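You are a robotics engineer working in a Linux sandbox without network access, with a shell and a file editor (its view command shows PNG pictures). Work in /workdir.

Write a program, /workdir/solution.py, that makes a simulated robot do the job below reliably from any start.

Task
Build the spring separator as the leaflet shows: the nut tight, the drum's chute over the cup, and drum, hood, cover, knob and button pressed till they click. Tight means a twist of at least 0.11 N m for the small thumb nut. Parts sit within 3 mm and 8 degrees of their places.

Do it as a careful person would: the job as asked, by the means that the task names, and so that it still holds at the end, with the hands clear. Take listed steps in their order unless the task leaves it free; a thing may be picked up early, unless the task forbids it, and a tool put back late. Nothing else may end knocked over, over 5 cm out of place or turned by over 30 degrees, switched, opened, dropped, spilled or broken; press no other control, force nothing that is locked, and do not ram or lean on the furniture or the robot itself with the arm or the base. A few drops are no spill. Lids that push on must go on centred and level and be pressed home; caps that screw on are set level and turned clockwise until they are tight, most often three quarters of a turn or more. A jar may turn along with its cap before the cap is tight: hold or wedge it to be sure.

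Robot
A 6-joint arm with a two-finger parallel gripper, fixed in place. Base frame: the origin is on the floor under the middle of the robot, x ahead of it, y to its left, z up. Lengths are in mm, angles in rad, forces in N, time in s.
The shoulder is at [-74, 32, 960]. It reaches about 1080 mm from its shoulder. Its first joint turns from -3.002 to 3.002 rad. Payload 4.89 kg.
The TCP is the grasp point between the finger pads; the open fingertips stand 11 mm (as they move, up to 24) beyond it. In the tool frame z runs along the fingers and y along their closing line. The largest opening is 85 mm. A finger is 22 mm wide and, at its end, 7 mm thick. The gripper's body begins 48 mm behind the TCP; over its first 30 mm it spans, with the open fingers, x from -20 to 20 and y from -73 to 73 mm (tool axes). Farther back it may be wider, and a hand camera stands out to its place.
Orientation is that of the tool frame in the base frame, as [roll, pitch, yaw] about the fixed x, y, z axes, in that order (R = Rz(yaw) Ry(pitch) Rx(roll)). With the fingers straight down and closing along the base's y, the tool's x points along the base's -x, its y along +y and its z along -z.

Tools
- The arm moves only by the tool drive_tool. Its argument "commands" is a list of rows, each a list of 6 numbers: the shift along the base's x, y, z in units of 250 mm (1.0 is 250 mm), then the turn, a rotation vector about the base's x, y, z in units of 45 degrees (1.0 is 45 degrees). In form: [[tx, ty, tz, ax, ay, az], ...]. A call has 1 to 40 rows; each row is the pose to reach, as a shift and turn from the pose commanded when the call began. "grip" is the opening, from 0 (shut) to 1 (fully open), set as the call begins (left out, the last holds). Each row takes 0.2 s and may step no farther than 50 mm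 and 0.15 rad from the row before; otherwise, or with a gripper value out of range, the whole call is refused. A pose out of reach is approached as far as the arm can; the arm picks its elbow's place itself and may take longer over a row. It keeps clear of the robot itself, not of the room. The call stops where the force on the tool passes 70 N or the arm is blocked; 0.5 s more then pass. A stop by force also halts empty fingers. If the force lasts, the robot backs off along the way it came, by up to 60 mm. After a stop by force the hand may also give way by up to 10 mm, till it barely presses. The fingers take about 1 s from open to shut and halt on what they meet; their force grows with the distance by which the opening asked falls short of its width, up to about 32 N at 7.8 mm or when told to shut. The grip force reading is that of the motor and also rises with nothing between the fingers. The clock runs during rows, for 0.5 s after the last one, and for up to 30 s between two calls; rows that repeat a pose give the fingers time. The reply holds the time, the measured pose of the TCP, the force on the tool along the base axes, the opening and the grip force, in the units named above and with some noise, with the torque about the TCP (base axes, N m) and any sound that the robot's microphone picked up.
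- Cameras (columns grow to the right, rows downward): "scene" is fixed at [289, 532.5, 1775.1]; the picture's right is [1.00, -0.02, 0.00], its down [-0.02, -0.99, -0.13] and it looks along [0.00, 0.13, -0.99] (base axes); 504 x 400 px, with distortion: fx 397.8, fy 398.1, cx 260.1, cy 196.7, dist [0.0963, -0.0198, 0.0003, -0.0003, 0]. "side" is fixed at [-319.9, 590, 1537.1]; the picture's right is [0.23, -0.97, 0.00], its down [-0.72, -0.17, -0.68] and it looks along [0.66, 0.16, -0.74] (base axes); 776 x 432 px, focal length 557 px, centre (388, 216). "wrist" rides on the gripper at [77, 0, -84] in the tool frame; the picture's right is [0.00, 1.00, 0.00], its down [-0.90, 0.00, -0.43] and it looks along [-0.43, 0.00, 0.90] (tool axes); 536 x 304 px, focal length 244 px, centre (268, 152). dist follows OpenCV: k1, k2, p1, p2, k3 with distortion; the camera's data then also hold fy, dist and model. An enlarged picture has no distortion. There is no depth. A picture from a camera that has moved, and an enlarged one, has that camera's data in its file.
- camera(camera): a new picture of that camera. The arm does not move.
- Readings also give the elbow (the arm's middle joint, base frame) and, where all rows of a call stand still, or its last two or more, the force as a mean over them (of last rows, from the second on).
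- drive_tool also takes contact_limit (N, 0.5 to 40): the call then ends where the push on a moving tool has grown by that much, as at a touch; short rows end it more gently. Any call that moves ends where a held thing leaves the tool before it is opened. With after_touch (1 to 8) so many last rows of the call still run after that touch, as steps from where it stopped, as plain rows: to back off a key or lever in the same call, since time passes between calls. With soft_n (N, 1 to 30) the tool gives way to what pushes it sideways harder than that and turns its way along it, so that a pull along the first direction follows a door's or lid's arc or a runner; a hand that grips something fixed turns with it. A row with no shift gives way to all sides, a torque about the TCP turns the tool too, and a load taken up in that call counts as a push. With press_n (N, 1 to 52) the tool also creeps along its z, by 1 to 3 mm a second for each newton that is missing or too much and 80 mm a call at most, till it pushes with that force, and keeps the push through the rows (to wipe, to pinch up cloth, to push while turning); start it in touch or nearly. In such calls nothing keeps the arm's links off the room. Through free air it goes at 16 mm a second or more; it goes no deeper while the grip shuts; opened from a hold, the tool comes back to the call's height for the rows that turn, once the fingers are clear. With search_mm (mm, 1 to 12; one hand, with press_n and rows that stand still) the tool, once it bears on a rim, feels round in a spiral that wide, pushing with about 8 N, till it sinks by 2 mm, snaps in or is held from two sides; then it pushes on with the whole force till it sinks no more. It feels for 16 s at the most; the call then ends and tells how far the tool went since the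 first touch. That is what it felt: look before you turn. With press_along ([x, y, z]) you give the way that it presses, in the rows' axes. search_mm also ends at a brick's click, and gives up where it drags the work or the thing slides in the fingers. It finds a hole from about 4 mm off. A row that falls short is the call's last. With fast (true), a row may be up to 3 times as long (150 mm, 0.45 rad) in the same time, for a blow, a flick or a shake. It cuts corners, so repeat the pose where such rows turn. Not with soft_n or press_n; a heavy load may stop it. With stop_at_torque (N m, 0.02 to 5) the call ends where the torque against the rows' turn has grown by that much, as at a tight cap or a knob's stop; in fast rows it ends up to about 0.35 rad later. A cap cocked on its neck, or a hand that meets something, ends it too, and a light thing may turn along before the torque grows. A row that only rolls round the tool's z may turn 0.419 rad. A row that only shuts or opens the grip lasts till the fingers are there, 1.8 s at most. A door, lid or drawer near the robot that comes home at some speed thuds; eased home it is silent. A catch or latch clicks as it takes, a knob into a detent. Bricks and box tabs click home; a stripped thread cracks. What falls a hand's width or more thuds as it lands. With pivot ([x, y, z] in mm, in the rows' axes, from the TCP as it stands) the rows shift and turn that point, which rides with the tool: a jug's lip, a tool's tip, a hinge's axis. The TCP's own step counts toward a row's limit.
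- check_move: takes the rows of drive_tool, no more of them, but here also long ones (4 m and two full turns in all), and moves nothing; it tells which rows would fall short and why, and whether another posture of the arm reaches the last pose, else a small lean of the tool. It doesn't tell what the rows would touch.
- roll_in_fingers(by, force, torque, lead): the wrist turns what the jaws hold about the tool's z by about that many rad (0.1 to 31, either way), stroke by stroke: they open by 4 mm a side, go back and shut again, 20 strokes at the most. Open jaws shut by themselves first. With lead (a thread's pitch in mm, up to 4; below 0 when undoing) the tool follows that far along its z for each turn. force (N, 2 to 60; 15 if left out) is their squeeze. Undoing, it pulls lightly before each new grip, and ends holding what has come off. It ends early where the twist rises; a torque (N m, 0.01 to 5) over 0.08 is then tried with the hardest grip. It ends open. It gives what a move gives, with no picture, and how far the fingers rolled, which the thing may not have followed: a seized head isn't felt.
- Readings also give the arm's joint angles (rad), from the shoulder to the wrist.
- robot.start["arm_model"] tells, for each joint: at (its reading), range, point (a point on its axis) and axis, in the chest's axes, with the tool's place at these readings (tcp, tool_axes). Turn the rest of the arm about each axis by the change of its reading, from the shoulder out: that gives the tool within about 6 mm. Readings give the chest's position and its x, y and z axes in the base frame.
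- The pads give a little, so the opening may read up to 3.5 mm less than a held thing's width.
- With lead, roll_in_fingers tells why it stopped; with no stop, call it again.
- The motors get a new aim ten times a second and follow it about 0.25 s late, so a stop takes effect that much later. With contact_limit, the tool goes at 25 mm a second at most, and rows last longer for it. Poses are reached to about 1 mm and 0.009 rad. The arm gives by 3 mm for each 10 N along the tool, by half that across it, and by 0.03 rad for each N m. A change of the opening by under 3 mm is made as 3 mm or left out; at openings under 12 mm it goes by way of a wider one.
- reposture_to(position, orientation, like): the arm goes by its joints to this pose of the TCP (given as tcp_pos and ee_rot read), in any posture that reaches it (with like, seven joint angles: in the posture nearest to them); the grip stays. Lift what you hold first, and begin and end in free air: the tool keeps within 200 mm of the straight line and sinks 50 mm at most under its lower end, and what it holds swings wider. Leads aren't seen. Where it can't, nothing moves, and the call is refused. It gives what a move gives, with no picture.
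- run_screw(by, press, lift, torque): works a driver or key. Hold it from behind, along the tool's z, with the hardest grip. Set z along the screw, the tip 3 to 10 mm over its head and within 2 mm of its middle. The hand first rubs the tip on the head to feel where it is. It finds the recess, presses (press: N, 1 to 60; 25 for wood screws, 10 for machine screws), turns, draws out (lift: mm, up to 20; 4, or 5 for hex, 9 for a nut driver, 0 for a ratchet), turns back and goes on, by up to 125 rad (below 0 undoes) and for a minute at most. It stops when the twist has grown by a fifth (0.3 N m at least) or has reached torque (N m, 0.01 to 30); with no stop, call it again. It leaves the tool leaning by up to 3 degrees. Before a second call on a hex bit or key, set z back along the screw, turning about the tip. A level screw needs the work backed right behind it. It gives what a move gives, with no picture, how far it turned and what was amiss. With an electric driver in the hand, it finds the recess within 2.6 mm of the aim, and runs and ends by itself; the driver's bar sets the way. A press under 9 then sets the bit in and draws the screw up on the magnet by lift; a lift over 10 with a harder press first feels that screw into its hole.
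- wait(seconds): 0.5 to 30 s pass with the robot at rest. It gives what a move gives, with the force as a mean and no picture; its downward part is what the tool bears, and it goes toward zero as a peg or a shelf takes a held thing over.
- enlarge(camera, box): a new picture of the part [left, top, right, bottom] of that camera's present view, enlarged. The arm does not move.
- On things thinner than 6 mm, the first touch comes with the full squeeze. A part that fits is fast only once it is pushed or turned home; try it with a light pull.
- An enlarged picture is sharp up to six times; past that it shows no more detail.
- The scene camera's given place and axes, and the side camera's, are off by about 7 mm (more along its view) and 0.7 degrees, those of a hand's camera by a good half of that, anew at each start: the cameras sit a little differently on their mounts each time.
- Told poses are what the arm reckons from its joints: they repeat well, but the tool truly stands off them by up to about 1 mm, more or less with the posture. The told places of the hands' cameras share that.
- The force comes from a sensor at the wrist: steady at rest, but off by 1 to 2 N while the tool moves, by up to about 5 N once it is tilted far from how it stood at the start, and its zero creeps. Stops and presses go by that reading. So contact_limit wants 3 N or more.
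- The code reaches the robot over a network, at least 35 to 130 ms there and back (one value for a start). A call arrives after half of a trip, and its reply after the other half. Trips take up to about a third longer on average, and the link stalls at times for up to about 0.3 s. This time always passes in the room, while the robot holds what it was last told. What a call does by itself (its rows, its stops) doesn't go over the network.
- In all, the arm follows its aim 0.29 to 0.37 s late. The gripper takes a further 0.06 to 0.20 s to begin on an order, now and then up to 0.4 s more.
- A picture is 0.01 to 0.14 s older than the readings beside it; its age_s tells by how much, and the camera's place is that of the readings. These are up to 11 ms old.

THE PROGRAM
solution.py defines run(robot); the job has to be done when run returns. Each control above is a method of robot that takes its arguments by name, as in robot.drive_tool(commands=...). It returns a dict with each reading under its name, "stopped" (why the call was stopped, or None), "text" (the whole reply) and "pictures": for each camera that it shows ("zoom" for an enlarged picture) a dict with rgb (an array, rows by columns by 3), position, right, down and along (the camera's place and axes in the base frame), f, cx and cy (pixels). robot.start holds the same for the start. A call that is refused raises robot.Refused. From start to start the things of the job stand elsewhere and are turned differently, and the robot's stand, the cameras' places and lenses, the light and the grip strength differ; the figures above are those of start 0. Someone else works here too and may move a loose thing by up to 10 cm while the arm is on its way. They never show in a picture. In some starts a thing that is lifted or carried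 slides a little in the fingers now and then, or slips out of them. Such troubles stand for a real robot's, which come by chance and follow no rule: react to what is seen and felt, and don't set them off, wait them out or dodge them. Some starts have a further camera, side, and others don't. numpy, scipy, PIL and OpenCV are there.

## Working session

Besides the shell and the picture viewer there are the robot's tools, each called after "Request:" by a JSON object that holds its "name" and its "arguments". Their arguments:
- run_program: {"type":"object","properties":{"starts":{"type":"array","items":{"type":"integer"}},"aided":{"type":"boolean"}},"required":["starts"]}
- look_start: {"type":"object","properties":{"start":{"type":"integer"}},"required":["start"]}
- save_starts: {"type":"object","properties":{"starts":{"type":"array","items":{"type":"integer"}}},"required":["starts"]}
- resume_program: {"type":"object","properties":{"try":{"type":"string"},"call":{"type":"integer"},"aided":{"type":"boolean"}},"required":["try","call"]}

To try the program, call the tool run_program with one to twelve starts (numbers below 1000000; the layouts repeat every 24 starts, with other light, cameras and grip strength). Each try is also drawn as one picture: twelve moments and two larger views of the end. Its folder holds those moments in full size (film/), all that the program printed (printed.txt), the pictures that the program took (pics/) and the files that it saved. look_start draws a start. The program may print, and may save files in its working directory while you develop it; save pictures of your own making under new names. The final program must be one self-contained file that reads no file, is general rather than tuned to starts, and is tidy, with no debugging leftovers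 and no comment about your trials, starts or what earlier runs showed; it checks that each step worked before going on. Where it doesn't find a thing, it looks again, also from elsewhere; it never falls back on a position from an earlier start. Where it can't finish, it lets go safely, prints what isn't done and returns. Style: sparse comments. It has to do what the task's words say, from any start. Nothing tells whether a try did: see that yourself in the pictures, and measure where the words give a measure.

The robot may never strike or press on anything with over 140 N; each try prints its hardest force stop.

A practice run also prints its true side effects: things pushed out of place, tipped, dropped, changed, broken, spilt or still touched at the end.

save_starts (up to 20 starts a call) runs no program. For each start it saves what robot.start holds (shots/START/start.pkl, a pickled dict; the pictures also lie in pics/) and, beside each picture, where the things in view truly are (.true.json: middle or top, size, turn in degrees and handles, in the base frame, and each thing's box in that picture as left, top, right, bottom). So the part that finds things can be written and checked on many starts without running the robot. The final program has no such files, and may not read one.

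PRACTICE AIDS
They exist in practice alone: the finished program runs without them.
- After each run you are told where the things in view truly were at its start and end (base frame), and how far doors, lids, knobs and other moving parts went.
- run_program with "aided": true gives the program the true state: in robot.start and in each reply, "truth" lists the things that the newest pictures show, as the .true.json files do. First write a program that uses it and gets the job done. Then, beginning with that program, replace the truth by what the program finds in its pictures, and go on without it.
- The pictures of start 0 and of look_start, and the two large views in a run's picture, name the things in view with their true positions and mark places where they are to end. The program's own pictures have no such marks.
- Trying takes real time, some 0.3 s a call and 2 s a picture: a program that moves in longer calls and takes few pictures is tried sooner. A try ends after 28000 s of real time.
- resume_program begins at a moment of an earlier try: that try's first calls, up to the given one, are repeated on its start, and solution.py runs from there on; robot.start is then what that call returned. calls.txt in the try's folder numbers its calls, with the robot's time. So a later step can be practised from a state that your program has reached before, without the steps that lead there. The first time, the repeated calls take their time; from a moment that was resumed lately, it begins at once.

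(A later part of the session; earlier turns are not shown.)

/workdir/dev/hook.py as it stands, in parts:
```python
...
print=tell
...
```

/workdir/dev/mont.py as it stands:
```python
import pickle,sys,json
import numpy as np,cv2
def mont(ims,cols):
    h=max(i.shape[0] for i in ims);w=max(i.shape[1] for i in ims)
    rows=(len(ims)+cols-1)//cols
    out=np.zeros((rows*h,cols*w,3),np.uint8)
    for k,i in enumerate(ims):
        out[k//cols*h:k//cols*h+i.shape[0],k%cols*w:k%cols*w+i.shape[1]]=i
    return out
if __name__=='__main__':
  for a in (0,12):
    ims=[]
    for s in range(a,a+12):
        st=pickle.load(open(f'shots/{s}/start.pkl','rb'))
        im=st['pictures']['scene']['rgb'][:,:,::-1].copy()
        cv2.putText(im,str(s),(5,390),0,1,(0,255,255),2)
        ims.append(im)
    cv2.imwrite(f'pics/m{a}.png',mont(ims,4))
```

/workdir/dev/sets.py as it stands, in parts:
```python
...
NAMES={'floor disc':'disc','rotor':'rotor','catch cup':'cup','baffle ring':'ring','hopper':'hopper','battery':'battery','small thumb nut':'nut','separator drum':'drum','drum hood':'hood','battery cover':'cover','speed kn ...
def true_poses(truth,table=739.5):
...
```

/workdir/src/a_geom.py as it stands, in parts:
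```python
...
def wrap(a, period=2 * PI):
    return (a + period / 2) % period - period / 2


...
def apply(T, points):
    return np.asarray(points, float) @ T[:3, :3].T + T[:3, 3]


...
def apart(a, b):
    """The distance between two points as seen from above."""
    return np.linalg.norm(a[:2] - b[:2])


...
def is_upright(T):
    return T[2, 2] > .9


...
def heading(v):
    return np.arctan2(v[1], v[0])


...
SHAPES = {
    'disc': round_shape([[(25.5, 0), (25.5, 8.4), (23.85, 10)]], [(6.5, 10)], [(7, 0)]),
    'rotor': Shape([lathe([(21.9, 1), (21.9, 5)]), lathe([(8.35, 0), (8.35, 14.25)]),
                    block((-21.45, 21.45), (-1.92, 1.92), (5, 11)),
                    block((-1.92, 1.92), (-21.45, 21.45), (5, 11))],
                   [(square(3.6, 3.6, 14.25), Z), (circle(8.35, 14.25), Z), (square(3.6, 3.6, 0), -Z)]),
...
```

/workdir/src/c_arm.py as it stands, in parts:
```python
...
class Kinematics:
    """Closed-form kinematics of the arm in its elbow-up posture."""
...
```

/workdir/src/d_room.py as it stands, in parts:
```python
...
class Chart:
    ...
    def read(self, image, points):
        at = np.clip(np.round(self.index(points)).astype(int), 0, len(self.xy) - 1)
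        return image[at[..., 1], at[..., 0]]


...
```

```bash
cd /workdir && sed -n 330,600p src/h_job.py; cat src/d_room.py
```

```text
        spin = .04 if held.step.turns and is_upright(expected) else .01
        T = refine([view], shape, expected, [.6, .4, .3, .005, .01, spin], frame, reaches=(6, 4, 3, 2, 2))
        best = support(view, shape, T, within=2), T
        if best[0] < .85:
            best = best[0] + .12, T
            pivot = apply(view.tool, Z * (reach_out(held.grasp.width) - 6))
            for pitch in (0, -.1, .1, -.2, .2, -.35, .35):
                T = pose(pivot, turn(frame[:, 1] * pitch)) @ pose(-pivot) @ expected
                T = slide_search(view, shape, T, [frame[:, 0], frame[:, 2]], 8)[0]
                T = refine([view], shape, T, [3, .4, 3, .005, .06, spin], frame, reaches=(12, 8, 5, 3, 2, 2))
                best = max(best, (support(view, shape, T, within=2), T), key=lambda found: found[0])
        if best[0] > .55:
            held.T = inverse(view.tool) @ best[1]
        return best[0] > .55

    def let_go(self):
        arm, held = self.arm, self.held
        top = apply(arm.tool @ held.T, held.step.shape.points)[:, 2].max()
        depth = top - apply(arm.tool, Z * reach_out(held.grasp.width))[2]
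        self.held = None
        arm.grip(held.grasp.opening if held.grasp.axial else held.grasp.release)
        self.rise(depth + 19, -arm.aim[:3, 2] if held.grasp.axial else Z)

    def set_down(self, goal):
        """Puts the held part on the table."""
        arm, held = self.arm, self.held
        self.travel(self.plan.within_reach(shifted(goal @ inverse(held.T), Z * 35)))
        if self.check_hold():
            self.expect(arm.go(shifted(goal @ inverse(held.T), Z * 6)))
        arm.go(shifted(goal @ inverse(held.T), -Z * 6), step=2, contact_limit=3.5)
        self.expect(None)
        self.room.loose[held.step.name] = goal
        self.plan.moved.add(held.step.name)
        self.let_go()

    def put_back(self):
        """Sets the held part down where it was taken from, or else on a free spot."""
        held = self.held
        goals = [(held.origin, 20. * self.room.is_over_base(held.origin[:3, 3]) - 3),
                 *self.plan.places(held.step, held.origin[:3, :3])]
        cost = self.plan.costs([G @ inverse(held.T) for G, _ in goals], held.grasp.release, held.step.name)
        self.set_down(goals[np.argmin(cost + [extra for _, extra in goals])][0])

    def line_up(self, step, local):
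        """Carries the part over its home (local: in the base's frame); returns its goal."""
        room, reach = self.room, 30 if step.mate else 22
        near = [circle(reach, DECK + z, *step.at) for z in (step.seat, step.entry)]
        tallest = max(body[:, 2].max() for body in BASE.bodies + room.on_base(pose()))
        lift = max(tallest + 12 - local[2, 3] - step.hover[2], 0)
        for _ in range(6):
            lift, base = lift * (lift > 10), room.base
            tool = base @ pose(step.hover + Z * lift) @ local @ inverse(self.held.T)
            self.travel(self.plan.within_reach(shifted(tool, -tool[:3, 0] * 12)), rise_first=True)
            if not lift and not self.check_hold():
                raise Trouble('the %s is not held as it should be' % step.name)
            view = self.check_base(None if lift else near)
            if view is None:
                self.find_base()
            elif lift:
                lift = 0
            elif strayed(base, room.base) < 6:
                break
        else:
            raise Trouble('the base does not stay put')
        goal = room.base @ local
        if step.mate:
            mate, shape = room.base @ room.built[step.mate], shape_of(step.mate)
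            others = [s for s in room.on_base(room.base, step.mate) if s[:, 2].max() > mate[2, 3] + shape.height]
            seen = refine([view], shape, mate, [.7, .7, .3, 0, 0, 0], blockers=others, reaches=(5, 3, 2))
            if support(view, shape, seen, others) > .5:
                goal[:3, 3] = seen[:3, 3] + Z * (goal[2, 3] - mate[2, 3])
        return goal

    def offset(self, goal):
        """How far the held part is beside its goal, and above it."""
        point = (self.arm.tool @ self.held.T)[:3, 3]
        return apart(point, goal[:3, 3]), point[2] - goal[2, 3]

    def lower(self, step, goal):
        """Lowers the part into its home, feeling for it where it catches; whether it got there."""
        arm, room, now = self.arm, self.room, self.arm.tool @ self.held.T
        if not step.turns:
            goal = pose(goal[:3, 3], turn_between(now[:3, 2], goal[:3, 2]) @ now[:3, :3])
        tool, local, depth = goal @ inverse(self.held.T), inverse(room.base) @ goal, step.entry - step.seat
        if arm.kin.joints(shifted(tool, Z * (depth + 14)))[1] < 1:
            raise Trouble('the home of the %s is out of reach with this grasp' % step.name)
        for settling, above in enumerate((14, 8, 4)):
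            self.expect(arm.go(shifted(tool, Z * (depth + above)), settle=settling))
        arm.sounds, last = '', np.inf
        for _ in range(4):
            arm.go(shifted(tool, -Z * 2), step=3, contact_limit=5)
            self.expect(None)
            if not self.check_base():
                return False
            beside, above = self.offset(room.base @ local)
            if above < step.rest + 2.3 or above > last - 1.5 or beside > 3:
                break
            last = above
            arm.press(8, rows=2, search_mm=2.5)
            arm.press(2, rows=2)
            tool = pose(np.r_[arm.tool[:2, 3], tool[2, 3]], tool[:3, :3])
        return beside < 3 and -2.5 < above < step.rest + 2.3

    def fit(self, step, goal):
        """Puts the held part into its home."""
        arm, room = self.arm, self.room
        local, self.trying = inverse(room.base) @ goal, [goal @ self.held.grasp.T]
        for _ in range(3):
            goal = self.line_up(step, local)
            if self.lower(step, goal):
                break
            self.rise(step.entry - step.seat + 10 - self.offset(goal)[1])
        else:
            raise Trouble('the %s does not go in' % step.name)
        room.built[step.name] = local
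        if step.pusher is not None:
            arm.press(16, rows=6)
            arm.press(2, rows=2)
        if step.kind == 'nut':
            self.tighten()
        self.let_go()

    def tighten(self):
        for _ in range(5):
            self.arm.roll(by=31., force=15., torque=.16, lead=1.)
            self.tight = 'rose to the torque' in self.arm.reading['text']
            if self.tight:
                break

    def tighten_in_place(self, step):
        grasp = upright_grasps(step)[0]
        T = self.plan.best_pick(step, self.room.base @ self.room.built[step.name], grasp)[1]
        self.travel(shifted(T @ grasp.T, Z * 30), grip=grasp.opening / 85)
        self.close_on(T @ grasp.T, grasp.width)
        self.tighten()
        self.rise(30)

    def clicked(self):
        return 'snap' in self.arm.sounds or 'click' in self.arm.sounds

    def press_home(self, step):
        """Presses on the part's top with the fingertips until it clicks."""
        arm = self.arm
        tool = self.plan.press_pose(step, self.room.base @ self.room.built[step.name], arm.aim[:3, :3])
        if np.linalg.norm(spin_between(arm.aim, tool)) > .02:
            self.travel(shifted(tool, Z * 25))
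        arm.grip(step.pusher)
        self.expect(arm.go(shifted(tool, Z * (step.rest + 5)), step=10, settle=2))
        if arm.go(shifted(tool, -Z * 3), step=3, contact_limit=5):
            for force in (25, 35, 48):
                if not self.clicked():
                    arm.press(force, rows=6)
            arm.press(2, rows=2)
            self.presses += 1
        self.rise(25)

    def finish(self, step):
        """Makes the placed part fast if it is not yet, and looks at it; whether all is well."""
        room = self.room
        if step.kind == 'nut' and not self.tight:
            self.tighten_in_place(step)
        if step.pusher is not None and not self.clicked():
            self.press_home(step)
        view = self.check_base(apply(room.built[step.name], step.shape.points))
        if view is None:
            self.find_base()
            self.lose(step, (room.base @ step.home)[:3, 3])
        T = room.base @ room.built[step.name]
        hidden = room.hiding(view, step.name, T)
        T = refine([view], step.shape, T, [1, 1, 1, .01, .01, .03 * bool(step.turns)], blockers=hidden)
        room.built[step.name] = local = inverse(room.base) @ T
        if support(view, step.shape, T, hidden) < .5 or not step.is_home(local, step.rest + 2.8):
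            self.lose(step, T[:3, 3])
        if step.kind == 'nut':
            return self.tight and step.is_home(local, 2.8)
        return step.pusher is None or self.clicked() or (self.presses > 1 and step.is_home(local, 1.5))

    def slide_base(self, shift):
        """Slides the base over the table by its empty battery holder."""
        arm, room, width = self.arm, self.room, 33.7
        ways = [pose((*HOLDER, DECK + 2.5 + reach_out(width)), tool_axes(yaw, tilt))
                for tilt in (0, .2, -.2) for yaw in (PI / 2, -PI / 2)]
        local = ways[np.argmin(self.plan.costs([room.base @ T for T in ways], 50) + [0, 0, 2, 2, 2, 2])]
        self.travel(self.plan.within_reach(shifted(room.base @ local, Z * 60)), grip=50 / 85)
        base = room.base
        if not self.check_base():
            self.find_base()
        if strayed(base, room.base) > 6:
            raise Trouble('the base has been moved')
        self.expect(arm.go(shifted(room.base @ local, Z * 20), settle=2))
        self.close_on(room.base @ local, width)
        start = arm.tool[:3, 3]
        arm.go(shifted(arm.aim, shift), step=4, settle=2, contact_limit=25)
        moved = (arm.tool[:3, 3] - start) * [1, 1, 0]
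        room.base, self.slid = shifted(room.base, moved), self.slid + moved
        arm.grip(50)
        self.rise(60)
        if not self.check_base():
            self.find_base()

    def advance(self, step):
        """Does the next thing that the step needs; whether the step is done."""
        room, slid = self.room, np.linalg.norm(self.slid)
        if self.held:
            self.put_back()
        elif step.kind == 'nut' and not self.tight and (shift := self.plan.base_shift(step)) is not None:
            self.slide_base(shift)
        elif step.name == 'rear battery' and slid > 36:
            self.slide_base(self.slid * (30 / slid - 1))
        elif step.name in room.built:
            return self.finish(step)
        elif step.name not in room.loose:
            self.search(step)
        else:
            to_home, grasp, start, goal = self.approach(step)
            self.pick(step, grasp, start)
            if to_home:
                self.fit(step, goal)
            else:
                self.set_down(goal)
        return False

    def complete(self, step):
        self.troubles, self.presses, self.arm.sounds, self.plan.failed = 0, 0, '', []
        for _ in range(24):
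            try:
                if self.advance(step):
                    return
            except Trouble:
                self.troubles += 1
                self.plan.failed += self.trying
                self.trying = []
                self.back_off()
                if self.troubles > 7:
                    raise
        raise Trouble('the %s could not be made fast' % step.name)

    def back_off(self):
        room_above = self.room.table + 240 - self.arm.aim[2, 3]
        if room_above > 5:
            self.rise(min(room_above, 70))

    def retire(self):
        """Leaves the hand empty and clear of the work."""
        for _ in range(3):
            try:
                if self.held:
                    self.put_back()
            except Trouble:
                self.back_off()
        if self.held:
            self.arm.go(shifted(self.arm.aim, -Z * 250), step=8, contact_limit=4)
            self.let_go()
        if self.room.table:
            self.rise(50)


def run(robot):
    builder, left = Builder(robot), list(STEPS)
    try:
        builder.calibrate()
        builder.survey()
        while left:
            builder.complete(left[0])
            left.pop(0)
    except Trouble as trouble:
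        print('Stopped: %s. Not done: %s.' % (trouble, ', '.join(step.name for step in left)))
    builder.retire()


# ---------------------------------------------------------------- what is in the way

def prisms(shape, T):
    """Upright prisms (side normals, offsets, top) that hold the shape's solids."""
    flat = T[:3, 0] if abs(T[2, 2]) > .7 else T[:3, 2]
    normals = np.array([level(heading(flat) + k * PI / 8)[:2] for k in range(16)])
    return [(normals, (s[:, :2] @ normals.T).max(0), s[:, 2].max()) for s in shape.at(T)]


class Chart:
    """A grid over the table."""

    def __init__(self, middle, half, cell):
        self.low, self.cell = np.asarray(middle[:2]) - half, cell
        axis = np.arange(0, 2 * half, cell)
        self.xy = np.stack(np.meshgrid(axis, axis), -1) + self.low

    def points(self, z):
        return np.concatenate([self.xy, np.full(self.xy.shape[:2] + (1,), z)], -1)

    def index(self, points):
        return (np.asarray(points)[..., :2] - self.low) / self.cell

    def read(self, image, points):
        at = np.clip(np.round(self.index(points)).astype(int), 0, len(self.xy) - 1)
        return image[at[..., 1], at[..., 0]]


class Room:
    """The table, the base, the parts, the leaflet and other people's things."""
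    CLUTTER_TOP, LEAFLET_SLOPE = 50., np.radians(62)

    def __init__(self):
        self.table = self.base = None
        self.loose = {}
        self.built = {}
        self.chart = self.clutter = self.leaflet = None

    def things(self, skip=None):
        yield BASE, self.base
        for name, T in self.built.items():
            if name != skip:
                yield shape_of(name), self.base @ T
        for name, T in self.loose.items():
            if name != skip:
                yield shape_of(name), T

    def bodies(self):
        return [body for shape, T in self.things() for body in shape.at(T)]

    def on_base(self, base, skip=None):
        """The solids of the built parts, for this pose of the base."""
        return [body for name, T in self.built.items() if name != skip for body in shape_of(name).at(base @ T)]

    def is_over_base(self, point):
        return bool(np.all(abs(apply(inverse(self.base), point)[:2]) < [110, 60]))

    def hiding(self, view, name, T):
        """The solids that may stand between the camera and a part."""
        points = apply(T, shape_of(name).points)
        middle, near = apply(T, shape_of(name).middle), []

        def away(solid, origin):
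            return np.linalg.norm((solid - origin)[..., :2], axis=-1)
        for shape, P in self.things(name):
            for solid in (apply(P, s) for s in shape.solids):
                inside = away(solid, middle).max() < away(points, middle).max() + 1
                if not inside and away(solid, view.eye).min() < away(middle, view.eye):
                    near.append(solid)
        return near

    def gaps(self, balls, skip=None):
        """For sets of balls (..., n, 4), the least gaps: to known things, to their sides, and to foreign things."""
        xy, z, r = balls[..., :2], balls[..., 2], balls[..., 3]
        lowest = (z - r).min()
        under = (z - r - self.table).min(-1)
        beside = np.full(under.shape, 99.)
        for shape, T in self.things(skip):
            for normals, offsets, top in prisms(shape, T):
                if top > lowest - 30:
                    out, over = (xy @ normals.T - offsets).max(-1), z - top
                    gap = np.where((out > 0) & (over > 0), np.hypot(out, over), np.maximum(out, over)) - r
                    under = np.minimum(under, gap.min(-1))
                    beside = np.minimum(beside, np.where(out > -r, gap, 99).min(-1))
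        if self.chart is None:
            return under, beside, np.full(under.shape, 99.)
        height = z - self.table
        low = np.hypot(self.chart.read(self.clutter, xy), np.maximum(height - self.CLUTTER_TOP, 0))
        tall = height * np.cos(self.LEAFLET_SLOPE) + self.chart.read(self.leaflet, xy) * np.sin(self.LEAFLET_SLOPE)
        return under, beside, (np.minimum(low, tall) - r).min(-1)
```

```bash
cd /workdir && cat dev/hook.py dev/sets.py dev/t_base.py; ls runs | tail -20
```

```text
# ---- development hooks
import pickle, time, traceback
np.set_printoptions(precision=2, suppress=True, linewidth=200)
LOG=[]; NCALL=[0]
import builtins,sys
_lf=[]
def note(*a,**k):
    if not _lf: _lf.append(open('log.txt','w'))
    builtins.print(*a,file=_lf[0],flush=True)
def tell(*a): note(*a);builtins.print(*a)
print=tell
STD=('time','tcp_pos','ee_rot','contact_force','moment','gripper_width','grip_force','joint angles','elbow','chest position','chest axes',"joints allow a turn about the tool's z of",'mean force')
class Spy:
    def __init__(s,robot): s._r=robot;s.start=robot.start;s.Refused=robot.Refused;s.truth=robot.start.get('truth')
    def __getattr__(s,k):
        f=getattr(s._r,k)
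        def g(**kw):
            NCALL[0]+=1
            r=f(**kw)
            if r.get('truth'): s.truth=r['truth']
            if 'tcp_pos' in r:
                ex=[l[:230] for l in r['text'].split('\n') if l.split(':')[0] not in STD and not l.startswith('stops so far')]
                o={a:(round(b,2) if isinstance(b,float) else b) for a,b in kw.items() if a!='commands'}
                note('  #%d %s t=%.0f'%(NCALL[0],k[:5],r['time']),len(kw.get('commands',[])),o,r['tcp_pos'],'F',r['contact_force'],'M',r['moment'],'w',r['gripper_width'],r['grip_force'],*ex)
            return r
        return g
_look=Arm.look
def look(self,*a,**k):
    v=_look(self,*a,**k);v.n=NCALL[0]
    v.rec=dict(n=v.n,rgb=v.rgb,f=v.f,c=v.centre,T=v.T.copy(),told=v.told,tool=getattr(v,'tool',None),w=getattr(v,'width',None),fits=[],truth=self.robot.truth,who=[f.name for f in traceback.extract_stack() if f.name not in ('look','g','tiles','<listcomp>')][-4:])
    LOG.append(v.rec);return v
Arm.look=look
def shname(sh): return next((k for k,s in SHAPES.items() if s is sh),'?')
def desc(T): return '%s yaw %.1f tilt %.1f'%(T[:3,3],np.degrees(heading(T[:3,0])),np.degrees(angle(T[:3,2],Z)))
_support=support
def support(view,shape,T,blockers=(),within=1.6):
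    s=_support(view,shape,T,blockers,within)
    if hasattr(view,'rec'):
        view.rec['fits'].append((shname(shape),T,list(blockers),s));view.rec['T']=view.T.copy()
        note('  @%d %s %s support %.2f'%(view.n,view.rec['who'][-1],shname(shape),s),desc(T))
    return s
_best_fit=best_fit
def best_fit(view,kind,poses,hidden):
    r=_best_fit(view,kind,poses,hidden)
    if hasattr(view,'rec') and view.rec['who'][-1]!='survey':
        note('  @%d %s %s fit %.2f'%(view.n,view.rec['who'][-1],kind,r[0]),desc(r[1]))
        view.rec['fits'].append((kind,r[1],list(hidden),r[0]))
    return r
def traced(cls,name,fmt):
    f=getattr(cls,name)
    def g(self,*a,**k):
        t=time.process_time();r=f(self,*a,**k);note(name,fmt(self,a,r),'cpu %.1f'%(time.process_time()-t));return r
    setattr(cls,name,g)
def lean(T): return round(float(np.degrees(angle(T[:3,2],-Z))))
traced(Planner,'next_move',lambda s,a,r:(a[0].name,r[0],round(float(r[1][0]),1))+(() if r[1][1] is None else (r[1][1].width,'lean',lean(r[1][2]@r[1][1].T),lean(r[1][3]@r[1][1].T),'q6',s.kin.joints(np.array([r[1][2]@r[1][1].T,r[1][3]@r[1][1].T]))[0][:,5],r[1][3][:2,3])))
_ch=Builder.check_hold
def check_hold(self,*a,**k):
    h=self.held.T;r=_ch(self,*a,**k);g=self.held.T
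    note('hold',self.held.step.name,r,'shift',g[:3,3]-h[:3,3],'turn',np.degrees(Rotation.from_matrix(g[:3,:3]@h[:3,:3].T).as_rotvec()));return r
Builder.check_hold=check_hold
traced(Builder,'lower',lambda s,a,r:(a[0].name,bool(r),np.round(s.offset(a[1]),2)))
traced(Builder,'finish',lambda s,a,r:(a[0].name,bool(r),s.room.built[a[0].name][:3,3]-a[0].home[:3,3],s.arm.sounds))
traced(Worker,'survey',lambda s,a,r:''.join('\n   %s %s'%(k,desc(T)) for k,T in s.room.loose.items()))
traced(Worker,'calibrate',lambda s,a,r:(s.arm.mount[:3,3],desc(s.room.base)))
for _n in ('look_around','look_at_home','find_base'): traced(Worker,_n,lambda s,a,r:r)
for _n in ('slide_base','put_back'): traced(Builder,_n,lambda s,a,r:a)
_adv=Builder.advance
def advance(self,step):
    try: return _adv(self,step)
    except Trouble as e: tell('TROUBLE',NCALL[0],step.name,str(e)[:100]);raise
Builder.advance=advance
_run=run
def run(robot):
    t0=time.time()
    try: _run(Spy(robot))
    except Exception: tell(traceback.format_exc()[-700:])
    tell('real %.0f s, %d calls'%(time.time()-t0,NCALL[0]))
    pickle.dump(LOG,open('LOG.pkl','wb'))
exec(open('/workdir/dev/lib.py').read())
NAMES={'floor disc':'disc','rotor':'rotor','catch cup':'cup','baffle ring':'ring','hopper':'hopper','battery':'battery','small thumb nut':'nut','separator drum':'drum','drum hood':'hood','battery cover':'cover','speed knob':'knob','run button':'button'}
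def true_poses(truth,table=739.5):
    out=[];base=None
    for t in truth:
        c=np.array(t['centre']);yaw=np.radians(t['yaw']);k=NAMES.get(t['name'])
        if t['name']=='separator base': base=pose(np.r_[c[:2],table],turn(Z*yaw))
        if not k: continue
        R=turn(Z*yaw)
        if t['tilt']>45: R=turn(Z*yaw)@turn(Y*np.radians(22.5))@turn(X*PI/2) if k=='drum' else turn(Z*(yaw+PI))@turn(Y*PI/2)
        out.append((k,pose(c-R@[11.6*(k=='drum'),0,SHAPES[k].height/2]+Z*(table-740),R)))
    return base,out
if __name__=='__main__':
    S={}
    for run in sorted(glob.glob('/workdir/runs/01[34]_*')):
        L=pickle.load(open(run+'/LOG.pkl','rb'))
        P=[d for d in L if d['who'][-1]=='photos'];W=[d for d in L if d['who'][-1]=='wristphotos']
        if len(P)<10: continue
        S[run.split('/')[-1]]=dict(scene=P,wrist=W,first=L[0])
    pickle.dump(S,open('/workdir/dev/sets.pkl','wb'));print(list(S))
    ims=[]
    for k in list(S)[::3]:
        base,parts=true_poses(S[k]['scene'][0]['truth'])
        ch=Chart(base[:3,3],450,1.3);pts=ch.points(745.);im=np.zeros(pts.shape,np.uint8);best=np.full(pts.shape[:2],-1e9)
        for d in S[k]['scene'][1:]:
            v=mkview(d);uv=v.project(pts);m=np.minimum(uv,v.size-uv).min(-1);sel=(m>0)&(m>best);best[sel]=m[sel];im[sel]=sample(v.rgb,uv)[sel]
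        ims.append(im[::-1,:,::-1].copy());print(k,v.scale(base[:3,3]),v.size)
    cv2.imwrite('/workdir/pics/v.png',mont(ims,3))
exec(open('/workdir/dev/sets.py').read().split("\nif __name")[0])
import time
for i in range(32):
    s=pickle.load(open(f'shots/{i}/start.pkl','rb'));t0=time.time()
    tr=json.load(open(f'shots/{i}/pics/000_scene.true.json'));tr=tr if isinstance(tr,list) else tr.get('things') or list(tr.values())[0]
    base,_=true_poses(tr)
    out=f'{i} '
    for cam in ('scene','side'):
        v=View(s['pictures'][cam])
        w,T=max((base_patch(v,z,()) for z in range(590,900,30)),key=lambda f:f[0])
        F=[locate_base(v,S,15) for S in spun(T,[0,PI])];sc=[np.clip(borne_out(v,BASE,S,(),1.)/4,0,1).mean() for S in F];S=F[np.argmax(sc)]
        out+=f'{cam} {w:.2f} z{T[2,3]:.0f} {(S[:3,3]-base[:3,3]).round(0)} yaw {np.degrees(wrap(heading(S[:3,0])-heading(base[:3,0]))):.0f} {np.round(sc,2)} | '
    print(out,'%.1fs'%(time.time()-t0))
014_start1
014_start12
014_start13
014_start14
014_start15
014_start16
014_start17
014_start3
014_start6
014_start7
015_start15
015_start3
016_start16
016_start18
016_start19
016_start20
016_start21
016_start22
016_start23
016_start7
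```

```bash
cd /workdir && cat > dev/t_plan.py <<'EOF'
exec(open('/workdir/dev/sets.py').read().split("\nif __name")[0])
import sys,time
def load(i):
    s=pickle.load(open(f'shots/{i}/start.pkl','rb'))
    tr=json.load(open(f'shots/{i}/pics/000_scene.true.json'));tr=tr if isinstance(tr,list) else tr.get('things') or list(tr.values())[0]
    return s,tr
if __name__=='__main__':
  for i in range(24):
    s,tr=load(i);base,parts=true_poses(tr);kin=Kinematics(s)
    o=kin.origin
    print(i,'base r %.0f'%apart(base[:3,3],o),' '.join('%s%s:%.0f'%(k,'' if is_upright(T) else '(L%.0f)'%np.degrees(wrap(heading(T[:3,2])-heading(T[:3,3]-o))),apart(apply(T,SHAPES[k].middle),o)) for k,T in parts if not is_upright(T) or apart(T[:3,3],o)>880), [t['name'] for t in tr if t['name'] not in NAMES and t['name']!='separator base'], len(parts))
EOF
python dev/t_plan.py; cat dev/lib.py; grep -n "next_move\|TROUBLE" runs/016_start21/log.txt | tail -30
```

```text
0 base r 784 battery:887 drum(L3):823 cover(L163):971 button:924 ['triangle ring', 'round ring'] 13
1 base r 850 hopper:962 battery:993 drum(L-164):889 cover(L25):981 [] 13
2 base r 709 drum(L-41):816 cover(L75):750 ['locating pin', 'punch'] 13
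3 base r 759 hopper:882 drum(L20):801 cover(L36):875 ['locating pin', 'locating pin'] 13
4 base r 759 hopper:900 drum(L175):894 cover(L-10):943 [] 13
5 base r 632 drum(L-105):808 cover(L-178):853 ['locating pin', 'locating pin'] 13
6 base r 707 drum(L-6):809 cover(L142):820 ['locating pin', 'locating pin'] 13
7 base r 900 battery:922 battery:901 drum(L-41):893 cover(L-130):988 ['triangle ring', 'round ring'] 13
8 base r 703 cover(L-144):875 ['triangle ring', 'round ring'] 13
9 base r 677 drum(L89):841 cover(L-138):981 ['locating pin', 'punch'] 13
10 base r 787 hopper:909 battery:924 drum(L163):803 cover(L-50):831 knob:916 ['locating pin', 'locating pin'] 13
11 base r 760 rotor:892 battery:924 nut:968 drum(L83):812 cover(L37):809 ['triangle ring', 'round ring'] 13
12 base r 761 drum(L-92):931 cover(L171):924 ['locating pin', 'punch'] 13
13 base r 746 hopper:913 drum(L-138):793 cover(L7):999 ['locating pin', 'punch'] 13
14 base r 737 nut:881 drum(L-176):898 cover(L47):598 ['triangle ring'] 13
15 base r 686 drum(L-110):844 cover(L-163):756 ['locating pin', 'locating pin'] 13
16 base r 663 drum(L-14):745 cover(L15):793 ['locating pin', 'locating pin'] 13
17 base r 664 cover(L-2):813 ['locating pin', 'locating pin'] 13
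18 base r 679 drum(L-123):813 cover(L85):541 ['triangle ring', 'round ring'] 13
19 base r 737 drum(L177):772 cover(L139):883 ['locating pin', 'punch'] 13
20 base r 784 hopper:997 nut:888 drum(L11):814 cover(L107):909 ['locating pin', 'locating pin'] 13
21 base r 808 disc:917 hopper:976 battery:905 drum(L-3):866 cover(L-74):975 ['triangle ring'] 13
22 base r 708 drum(L83):868 cover(L-29):852 ['locating pin', 'punch'] 13
23 base r 770 rotor:914 hopper:902 drum(L-42):873 cover(L-159):941 ['locating pin', 'punch'] 13
import pickle,sys,glob,json
sys.path.insert(0,'/workdir/dev')
from mont import mont
for _f in sorted(glob.glob('/workdir/src/*.py')): exec(compile(open(_f).read(),_f,'exec'))
np.set_printoptions(precision=2,suppress=True,linewidth=200)
def mkview(d,mount=None):
    T=d['tool']@(Arm.MOUNT if mount is None else mount) if d.get('tool') is not None and (mount is not None or 'T' not in d) else d['T']
    v=View(dict(rgb=d['rgb'],f=d['f'],cx=d['c'][0]+.5,cy=d['c'][1]+.5,position=T[:3,3],right=T[:3,0],down=T[:3,1],along=T[:3,2]))
    if d.get('tool') is not None:
        v.tool=d['tool'];v.width=d['w'];v.hand=[apply(v.tool,s(d['w'],k)) for s in (pad,finger_back) for k in (-1,1)]
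    return v
def draw(v,items,s=1,txt=None):
    im=cv2.resize(v.rgb[:,:,::-1],None,fx=s,fy=s,interpolation=cv2.INTER_CUBIC)
    for it in items:
        p,n=outline(v,*it)
        if len(p)==0: continue
        o,f=find_edges(v,p,n,4)
        for u,a,b in zip(v.project(p),o,f):
            x,y=int((u[0]+.5)*s),int((u[1]+.5)*s)
            im[y:y+1+(s>1),x:x+1+(s>1)]=(0,255,255) if b>.7 and abs(a)<1.5 else (255,0,255)
    if txt: cv2.putText(im,txt,(4,16),0,.5,(255,255,255),1)
    return im
def calib(views,B,rounds=(25,15,8,5,3,2,2)):
    mount=Arm.MOUNT.copy()
    for reach in rounds:
        A=np.diag(1/np.array([4,4,4,.008,.008,.008,20,20,20,.001,.001,.1])**2);b=np.zeros(12)
        d=inverse(Arm.MOUNT)@mount;b[:3]=-d[:3,3]/16;b[3:6]=-Rotation.from_matrix(d[:3,:3]).as_rotvec()/.008**2
        for v in views:
            v.T=v.tool@mount;R=v.T[:3,:3]
            p,g,o,w=edge_terms(v,BASE,B,(),reach)
            J=np.c_[-g@R,-np.cross(p-v.eye,g)@R,g,np.cross(p-B[:3,3],g)];w=w*.15
            A+=J.T@(J*w[:,None]);b+=J.T@(o*w)
        s=np.linalg.solve(A,b);mount=mount@pose(s[:3],turn(s[3:6]));B=pose(B[:3,3]+s[6:9],turn(s[9:]*Z)@B[:3,:3])
    for v in views:v.T=v.tool@mount
    return mount,B
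def fitgeo(sets,make,G,reaches=(10,6,4,3,2),sig=1.5):
    """sets: list of (views,T0,dof mask, per-view shift); make(**G)->Shape"""
    from scipy.optimize import least_squares
    from scipy.spatial import cKDTree
    names=list(G);n=len(names);nv=sum(len(s[0]) for s in sets)
    x0=np.r_[list(G.values()),np.zeros(6*len(sets)+3*nv)];x=x0.copy()
    def items(x):
        sh=make(**dict(zip(names,x)));k=n+6*len(sets)
        for i,(V,T,mask) in enumerate(sets):
            d=x[n+6*i:n+6*i+6]*mask;Ti=pose(T[:3,3]+d[:3],turn(Z*d[5]*.03)@T[:3,:3]@turn(np.r_[0,d[4],d[3]]*.03))
            for v in V:
                yield v,sh,shifted(Ti,x[k:k+3]);k+=3
    pri=np.r_[np.full(n,1/sig),np.full(6*len(sets),.05),np.full(3*nv,1/.5)]
    for reach in reaches:
        Q=[]
        for v,sh,T in items(x):
            p,nr=outline(v,sh,T);o,f=find_edges(v,p,nr,reach);Q.append(((v.project(p)+nr*o[:,None])[f],v.project(p)[f],nr[f]))
        def res(x):
            out=[]
            for (v,sh,T),(q,u0,n0) in zip(items(x),Q):
                p,nr=outline(v,sh,T,step=2);u=v.project(p);i=cKDTree(np.c_[u,nr*15]).query(np.c_[u0,n0*15])[1]
                out.append(((q-u[i])*nr[i]).sum(1))
            return np.concatenate(out)
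        r0=res(x);J=np.stack([(res(x+e*.1)-r0)/.1 for e in np.eye(len(x))],1);J=np.clip(J,-60,60)
        w=.3/(1+(r0/max(reach/3,.6))**2)
        x=x-np.linalg.solve(J.T@(J*w[:,None])+np.diag(pri**2),J.T@(r0*w)+pri**2*(x-x0))
    return {a:round(float(b),2) for a,b in zip(names,x)},list(items(x)),float(np.median(abs(res(x))))
153:next_move ('front battery', True, 1.3, 26, 'lean', 0, 0, 'q6', array([-0.56, -0.44]), array([282.14, 797.11])) cpu 0.1
158:next_move ('front battery', True, 1.3, 26, 'lean', 0, 0, 'q6', array([-0.56, -0.44]), array([282.14, 797.11])) cpu 0.1
183:next_move ('button', True, 1.8, 17, 'lean', 0, 0, 'q6', array([ 0.17, -0.23]), array([232.4 , 751.83])) cpu 0.2
188:next_move ('button', True, 1.8, 17, 'lean', 0, 0, 'q6', array([ 0.17, -0.23]), array([232.4 , 751.83])) cpu 0.2
215:next_move ('knob', True, 1.2, 22, 'lean', 0, 0, 'q6', array([-0.36, -0.29]), array([282.6 , 753.38])) cpu 0.2
220:next_move ('knob', True, 1.2, 22, 'lean', 0, 0, 'q6', array([-0.36, -0.29]), array([282.6 , 753.38])) cpu 0.2
247:next_move ('cover', False, inf) cpu 0.3
252:next_move ('cover', False, inf) cpu 0.3
253:TROUBLE 188 cover there is no way to take the cover
255:next_move ('cover', False, inf) cpu 0.3
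260:next_move ('cover', False, inf) cpu 0.3
261:TROUBLE 191 cover there is no way to take the cover
263:next_move ('cover', False, inf) cpu 0.3
268:next_move ('cover', False, inf) cpu 0.3
269:TROUBLE 194 cover there is no way to take the cover
271:next_move ('cover', False, inf) cpu 0.3
276:next_move ('cover', False, inf) cpu 0.3
277:TROUBLE 197 cover there is no way to take the cover
279:next_move ('cover', False, inf) cpu 0.3
284:next_move ('cover', False, inf) cpu 0.3
285:TROUBLE 200 cover there is no way to take the cover
287:next_move ('cover', False, inf) cpu 0.3
292:next_move ('cover', False, inf) cpu 0.3
293:TROUBLE 203 cover there is no way to take the cover
295:next_move ('cover', False, inf) cpu 0.3
300:next_move ('cover', False, inf) cpu 0.3
301:TROUBLE 206 cover there is no way to take the cover
303:next_move ('cover', False, inf) cpu 0.3
308:next_move ('cover', False, inf) cpu 0.3
309:TROUBLE 209 cover there is no way to take the cover
```

```bash
cd /workdir && for s in 7 16 18 19 20 22 23; do echo "== $s"; grep -n "TROUBLE\|^look_around\|^look_at_home\|^find_base\|^slide_base\|^put_back" runs/016_start$s/log.txt | cut -c1-160; done; cat runs/016_start18/printed.txt | tail -20; cat src/e_find.py
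```

```text
== 7
96:slide_base (array([-20.21, -69.11,  -0.  ]),) cpu 0.1
137:slide_base (array([11.1 , 37.06, -0.  ]),) cpu 0.1
147:slide_base (array([ 9.15, 31.59, -0.  ]),) cpu 0.1
== 16
333:TROUBLE 248 cup the fingers missed
339:TROUBLE 251 cup the cup is not where it should be
346:look_around True cpu 1.0
== 18
213:TROUBLE 162 knob the knob is not where it should be
235:look_around True cpu 3.6
== 19
== 20
93:TROUBLE 70 nut the nut is not where it should be
115:look_around True cpu 3.9
354:TROUBLE 255 cup the cup slipped in the fingers
361:look_around True cpu 1.0
== 22
== 23
113:TROUBLE 82 nut the nut slipped in the fingers
138:look_around True cpu 4.7
384:TROUBLE 265 cover the cover is not where it should be
395:look_around True cpu 10.8
TROUBLE 162 knob the knob is not where it should be
real 858 s, 384 calls


# ---------------------------------------------------------------- finding things

# Ranges of hue, saturation and lightness.
ANY = (-999, 999)
YELLOW, GREEN = ((-100, -62), (.42, 9), ANY), ((-170, -115), (.25, 9), ANY)
PAINTS = {
    'base': [((138, 180), (.14, .55), (-.7, .7))],
    'disc': [(ANY, (0, .13), (.2, 9))],
    'rotor': [YELLOW],
    'nut': [YELLOW, ((-125, -62), (.1, 9), (.4, 9))],
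    'battery': [(ANY, (0, .2), ANY), GREEN],
    'button': [((-24, 16), (.45, 9), ANY)],
    'knob': [(ANY, (0, .26), (-9, -.1))],
    'cover': [(ANY, (0, .16), (-.6, .6))],
    'cup': [((78, 150), (.22, 9), ANY)],
    'drum': [(ANY, (0, .25), (-.4, .5))],
    'ring': [((-62, -25), (.5, 9), ANY), ((-62, -25), (.42, 9), (.1, 9))],
    'hood': [GREEN],
    'hopper': [(ANY, (0, .13), (-.25, 9))],
}
UPSIDE_DOWN, ON_SIDE = turn(X * PI), turn(Y * PI / 2)


def painted(view, kind):
    if kind not in view.paints:
        view.paints[kind] = np.any([np.all([(c >= low) & (c <= high) for c, (low, high) in zip(view.colours, paint)], 0)
                                    for paint in PAINTS[kind]], 0)
    return view.paints[kind]


def stances(kind, fallen):
    """The ways in which a part may rest, each with the headings (degrees) worth telling apart."""
    all_round = np.arange(0, 360, 12)
    own = {'rotor': np.arange(0, 90, 10), 'cover': all_round[:15], 'drum': all_round}.get(kind, [0])
    found = [(np.eye(3), own)]
    if kind == 'drum':
        found += [(turn(Y * .39) @ turn(X * side * PI / 2), all_round) for side in (1, -1)]
    elif kind == 'cover':
        found += [(ON_SIDE, all_round), (ON_SIDE @ turn(Z * PI / 2), all_round)]
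    elif fallen and kind in ('nut', 'battery', 'button', 'knob', 'cup', 'hopper'):
        found += [(turn(Y * 1.1) if kind == 'hopper' else ON_SIDE, all_round)]
    return found + [(UPSIDE_DOWN, own)] * fallen


def resting(shape, R, xy, floor):
    """The pose with these axes in which the shape's middle is over xy and it touches the floor."""
    return pose(np.r_[xy[:2] - (R @ shape.middle)[:2], floor - (shape.points @ R[2]).min()], R)


def seen_from_above(view, chart, z, mask, hidden):
    """A mask of the view laid out on the chart at height z, and where it is known."""
    uv = view.project(chart.points(z))
    known = view.holds(uv) & (sample(np.float32(~view.mask([*hidden, *view.hand])), uv) > .5)
    return sample(np.float32(mask), uv) * known, np.float32(known)


def disc_kernel(radius):
    n = int(np.ceil(radius))
    return np.float32(np.hypot(*np.mgrid[-n:n + 1, -n:n + 1]) <= radius)


def blobs(view, kind, chart, floor, hidden, count):
    """Places where a patch of the part's paint and size is seen."""
    shape = SHAPES[kind]
    radius = 36. if kind in ('cover', 'drum') else shape.points[:, 0].max() + 1
    paint, known = seen_from_above(view, chart, floor + min(shape.height * .7, 35), painted(view, kind), hidden)
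    inner, outer = disc_kernel(radius / chart.cell), disc_kernel((radius * 1.3 + 10) / chart.cell)
    inside, seen = cv2.filter2D(paint, -1, inner), cv2.filter2D(known, -1, inner) / inner.sum()
    worth = inside / inner.sum() - (cv2.filter2D(paint, -1, outer) - inside) / (outer.sum() - inner.sum())
    worth[seen < .8] = 0
    places = []
    while len(places) < count and worth.max() > (.3 if kind in ('cover', 'drum') else .2):
        places.append(chart.xy.reshape(-1, 2)[worth.argmax()])
        worth[np.linalg.norm(chart.xy - places[-1], axis=2) < radius * 1.3 + 6] = 0
    return places


def paint_share(view, kind, T, hidden):
    """How well the outline is filled with the part's paint, and how little else lies around it."""
    bodies = SHAPES[kind].at(T)
    top = apply(T, SHAPES[kind].points)[:, 2].max()
    clear = ~view.mask([solid for solid in [*hidden, *view.hand] if solid[:, 2].max() > top])
    rim = max(int(2 * view.scale(T[:3, 3])), 1)
    inside, around = view.mask(bodies) & clear, view.mask(bodies, 3 * rim) & ~view.mask(bodies, rim) & clear
    paint = painted(view, kind)
    filled = paint[inside].sum() / (inside.sum() + 1) / {'ring': .35, 'drum': .55}.get(kind, .7)
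    return min(filled, 1) * (1 - paint[around].sum() / (around.sum() + 1))


def best_fit(view, kind, poses, hidden):
    """The pose that the picture speaks for most, and before it how well the part is seen there."""
    fits = []
    for T in poses:
        shown = np.clip((borne_out(view, SHAPES[kind], T, hidden) - .5) / 1.5, 0, 1)
        bias = -.08 * (T[2, 2] < -.9)
        if kind == 'drum':
            chute = view.tint[view.mask([apply(T, CHUTE)]), 2]
            bias += .3 * (np.sum(chute < -.35) / (len(chute) + 1) - .7)
        fits.append(((shown - .5 + bias).sum(), shown.mean(), T))
    _, share, T = max(fits, key=lambda fit: fit[0])
    return share * paint_share(view, kind, T, hidden), T


def settle(view, kind, T, hidden, span=4):
    """Fits a resting part whose pose is known to within span mm and a few degrees."""
    shape = SHAPES[kind]
    middle = apply(T, shape.middle)
    turning = kind in ('rotor', 'cover', 'drum') or not is_on_end(T)
    tries = [pose(middle, turn(Z * a)) @ pose(-middle) @ T for a in np.radians([0, -3, 3, -6, 6] if turning else [0])]
    T = max((slide_search(view, shape, S, [X, Y], span, hidden) for S in tries), key=lambda found: found[1])[0]
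    reaches = np.maximum(np.array([1.5, 1, .6, .5]) * view.scale(middle), 2).round()
    return refine([view], shape, T, [2, 2, 1, 0, 0, .1 * turning], blockers=hidden, reaches=reaches)


def identify(view, kind, xy, floor, hidden, fallen, span):
    """Fits the part near xy in each of its stances; returns how well the best one fits, and its pose."""
    shape, fits = SHAPES[kind], []
    step = max(1.5 / view.scale(np.r_[xy[:2], floor]), span / 9)
    for R, headings in stances(kind, fallen):
        found = [slide_search(view, shape, resting(shape, turn(Z * a) @ R, xy, floor), [X, Y], span, hidden, step)
                 for a in np.radians(headings)]
        fits += [settle(view, kind, T, hidden) for T, _ in sorted(found, key=lambda pair: -pair[1])[:4]]
    return best_fit(view, kind, fits, hidden)


def sightings(views, kind, chart, floor, hidden=(), fallen=False):
    """All (fit, pose) for one kind of part, the best first."""
    found, tried = [], []
    for xy in [xy for view in views for xy in blobs(view, kind, chart, floor, hidden, 6)]:
        if all(np.linalg.norm(xy - other) > 10 for other in tried):
            tried.append(xy)
            view = min(views, key=lambda v: abs(v.project(np.r_[xy, floor + 20]) / v.size - .5).max())
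            found.append(identify(view, kind, xy, floor, hidden, fallen, 16 if fallen or kind == 'drum' else 10))
    return sorted(found, key=lambda fit: -fit[0])


def base_patch(view, floor):
    """How well a patch of the base's paint and size is seen, and its pose up to a half turn."""
    ahead = view.T[:3, 2]
    chart = Chart(view.eye + ahead * (floor - view.eye[2]) / ahead[2], .8 * (view.eye[2] - floor) + 150, 6)
    paint, known = seen_from_above(view, chart, floor + DECK, painted(view, 'base'), ())
    cells, found = np.stack(np.mgrid[-27:28, -27:28][::-1], -1) * chart.cell, []
    for a in np.radians(np.arange(0, 180, 5)):
        outside = (abs(cells @ turn(Z * a)[:2, :2]) - [110, 60]).max(-1)
        inner = np.float32(np.clip(.5 - outside / chart.cell, 0, 1))
        worth = cv2.filter2D(paint - .3 * known, -1, inner) - cv2.filter2D(paint, -1, (outside < 24) * (1 - inner))
        where = chart.xy.reshape(-1, 2)[worth.argmax()]
        found.append((worth.max() / inner.sum(), pose(np.r_[where, floor], turn(Z * a))))
    return max(found, key=lambda fit: fit[0])


def spot_base(view, floors, lift=0):
    """The base's pose anywhere in the view, or None."""
    worth, T = max((base_patch(view, floor) for floor in floors), key=lambda fit: fit[0])
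    if worth < .2:
        return None
    fits = [locate_base(view, S, 12, lift=lift) for S in spun(T, [0, PI])]
    return max(fits, key=lambda S: np.minimum(borne_out(view, BASE, S, within=1), 4).mean())


def share_out(found, middle):
    """Gives each name its own place among its sightings, so that they fit best together."""
    places, offers = [], {}
    for row, (name, fits) in enumerate(found.items()):
        for fit, T in fits:
            xy = apply(T, shape_of(name).middle)[:2]
            column = next((i for i, other in enumerate(places) if np.linalg.norm(xy - other) < 20), len(places))
            places += [xy] * (column == len(places))
            worth = fit - max(np.linalg.norm(xy - middle[:2]) - 250, 0) / 400
            if worth > offers.get((row, column), [.25])[0]:
                offers[row, column] = worth, name, T
    table = np.zeros((len(found), len(places)))
    for cell, (worth, _, _) in offers.items():
        table[cell] = worth
    return dict(offers[cell][1:] for cell in zip(*linear_sum_assignment(table, maximize=True)) if cell in offers)


def bare(view):
    """Where the table's wood, or the tape on it, is seen."""
    u, v, light = np.moveaxis(view.tint - WOOD, -1, 0)
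    wood = (abs(u) < .11) & (abs(v) < .13) & (light > -.7) & (light < .4)
    return wood | ((u > -.26) & (u < 0) & (abs(v) < .14) & (light > .1))


def map_table(views, chart, floor, known, unseen):
    """Distances (mm) to the nearest foreign thing, and to the foot of the nearest leaflet (below 0 behind it)."""
    def distance(mask):
        return cv2.distanceTransform(np.uint8(~mask), cv2.DIST_L2, 5).clip(0, 999) * chart.cell

    def morph(mask, how, radius):
        return cv2.morphologyEx(np.uint8(mask), how, np.uint8(disc_kernel(radius / chart.cell))) > 0
    free, seen = np.sum([seen_from_above(view, chart, floor, bare(view) | view.mask(known, 4), unseen)
                         for view in views], 0)
    taken = morph(free <= .5 * seen, cv2.MORPH_OPEN, 3.6)
    top = np.zeros(taken.shape, np.uint8)
    inner = np.argwhere(distance(taken) > 20)[:, ::-1]
    if len(inner):
        cv2.fillConvexPoly(top, cv2.convexHull(np.int32(inner)), 1)
    big = morph(morph(taken & (seen > 0), cv2.MORPH_CLOSE, 8), cv2.MORPH_OPEN, 16)
    count, labels = cv2.connectedComponents(np.uint8(big))
    area, on_top = (np.bincount(labels.ravel(), share.ravel(), count) * chart.cell ** 2 for share in (big, big * top))
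    tall = ((area > 8000) & (on_top > 1000))[labels]
    return distance(taken), distance(tall) - distance(~tall)
```

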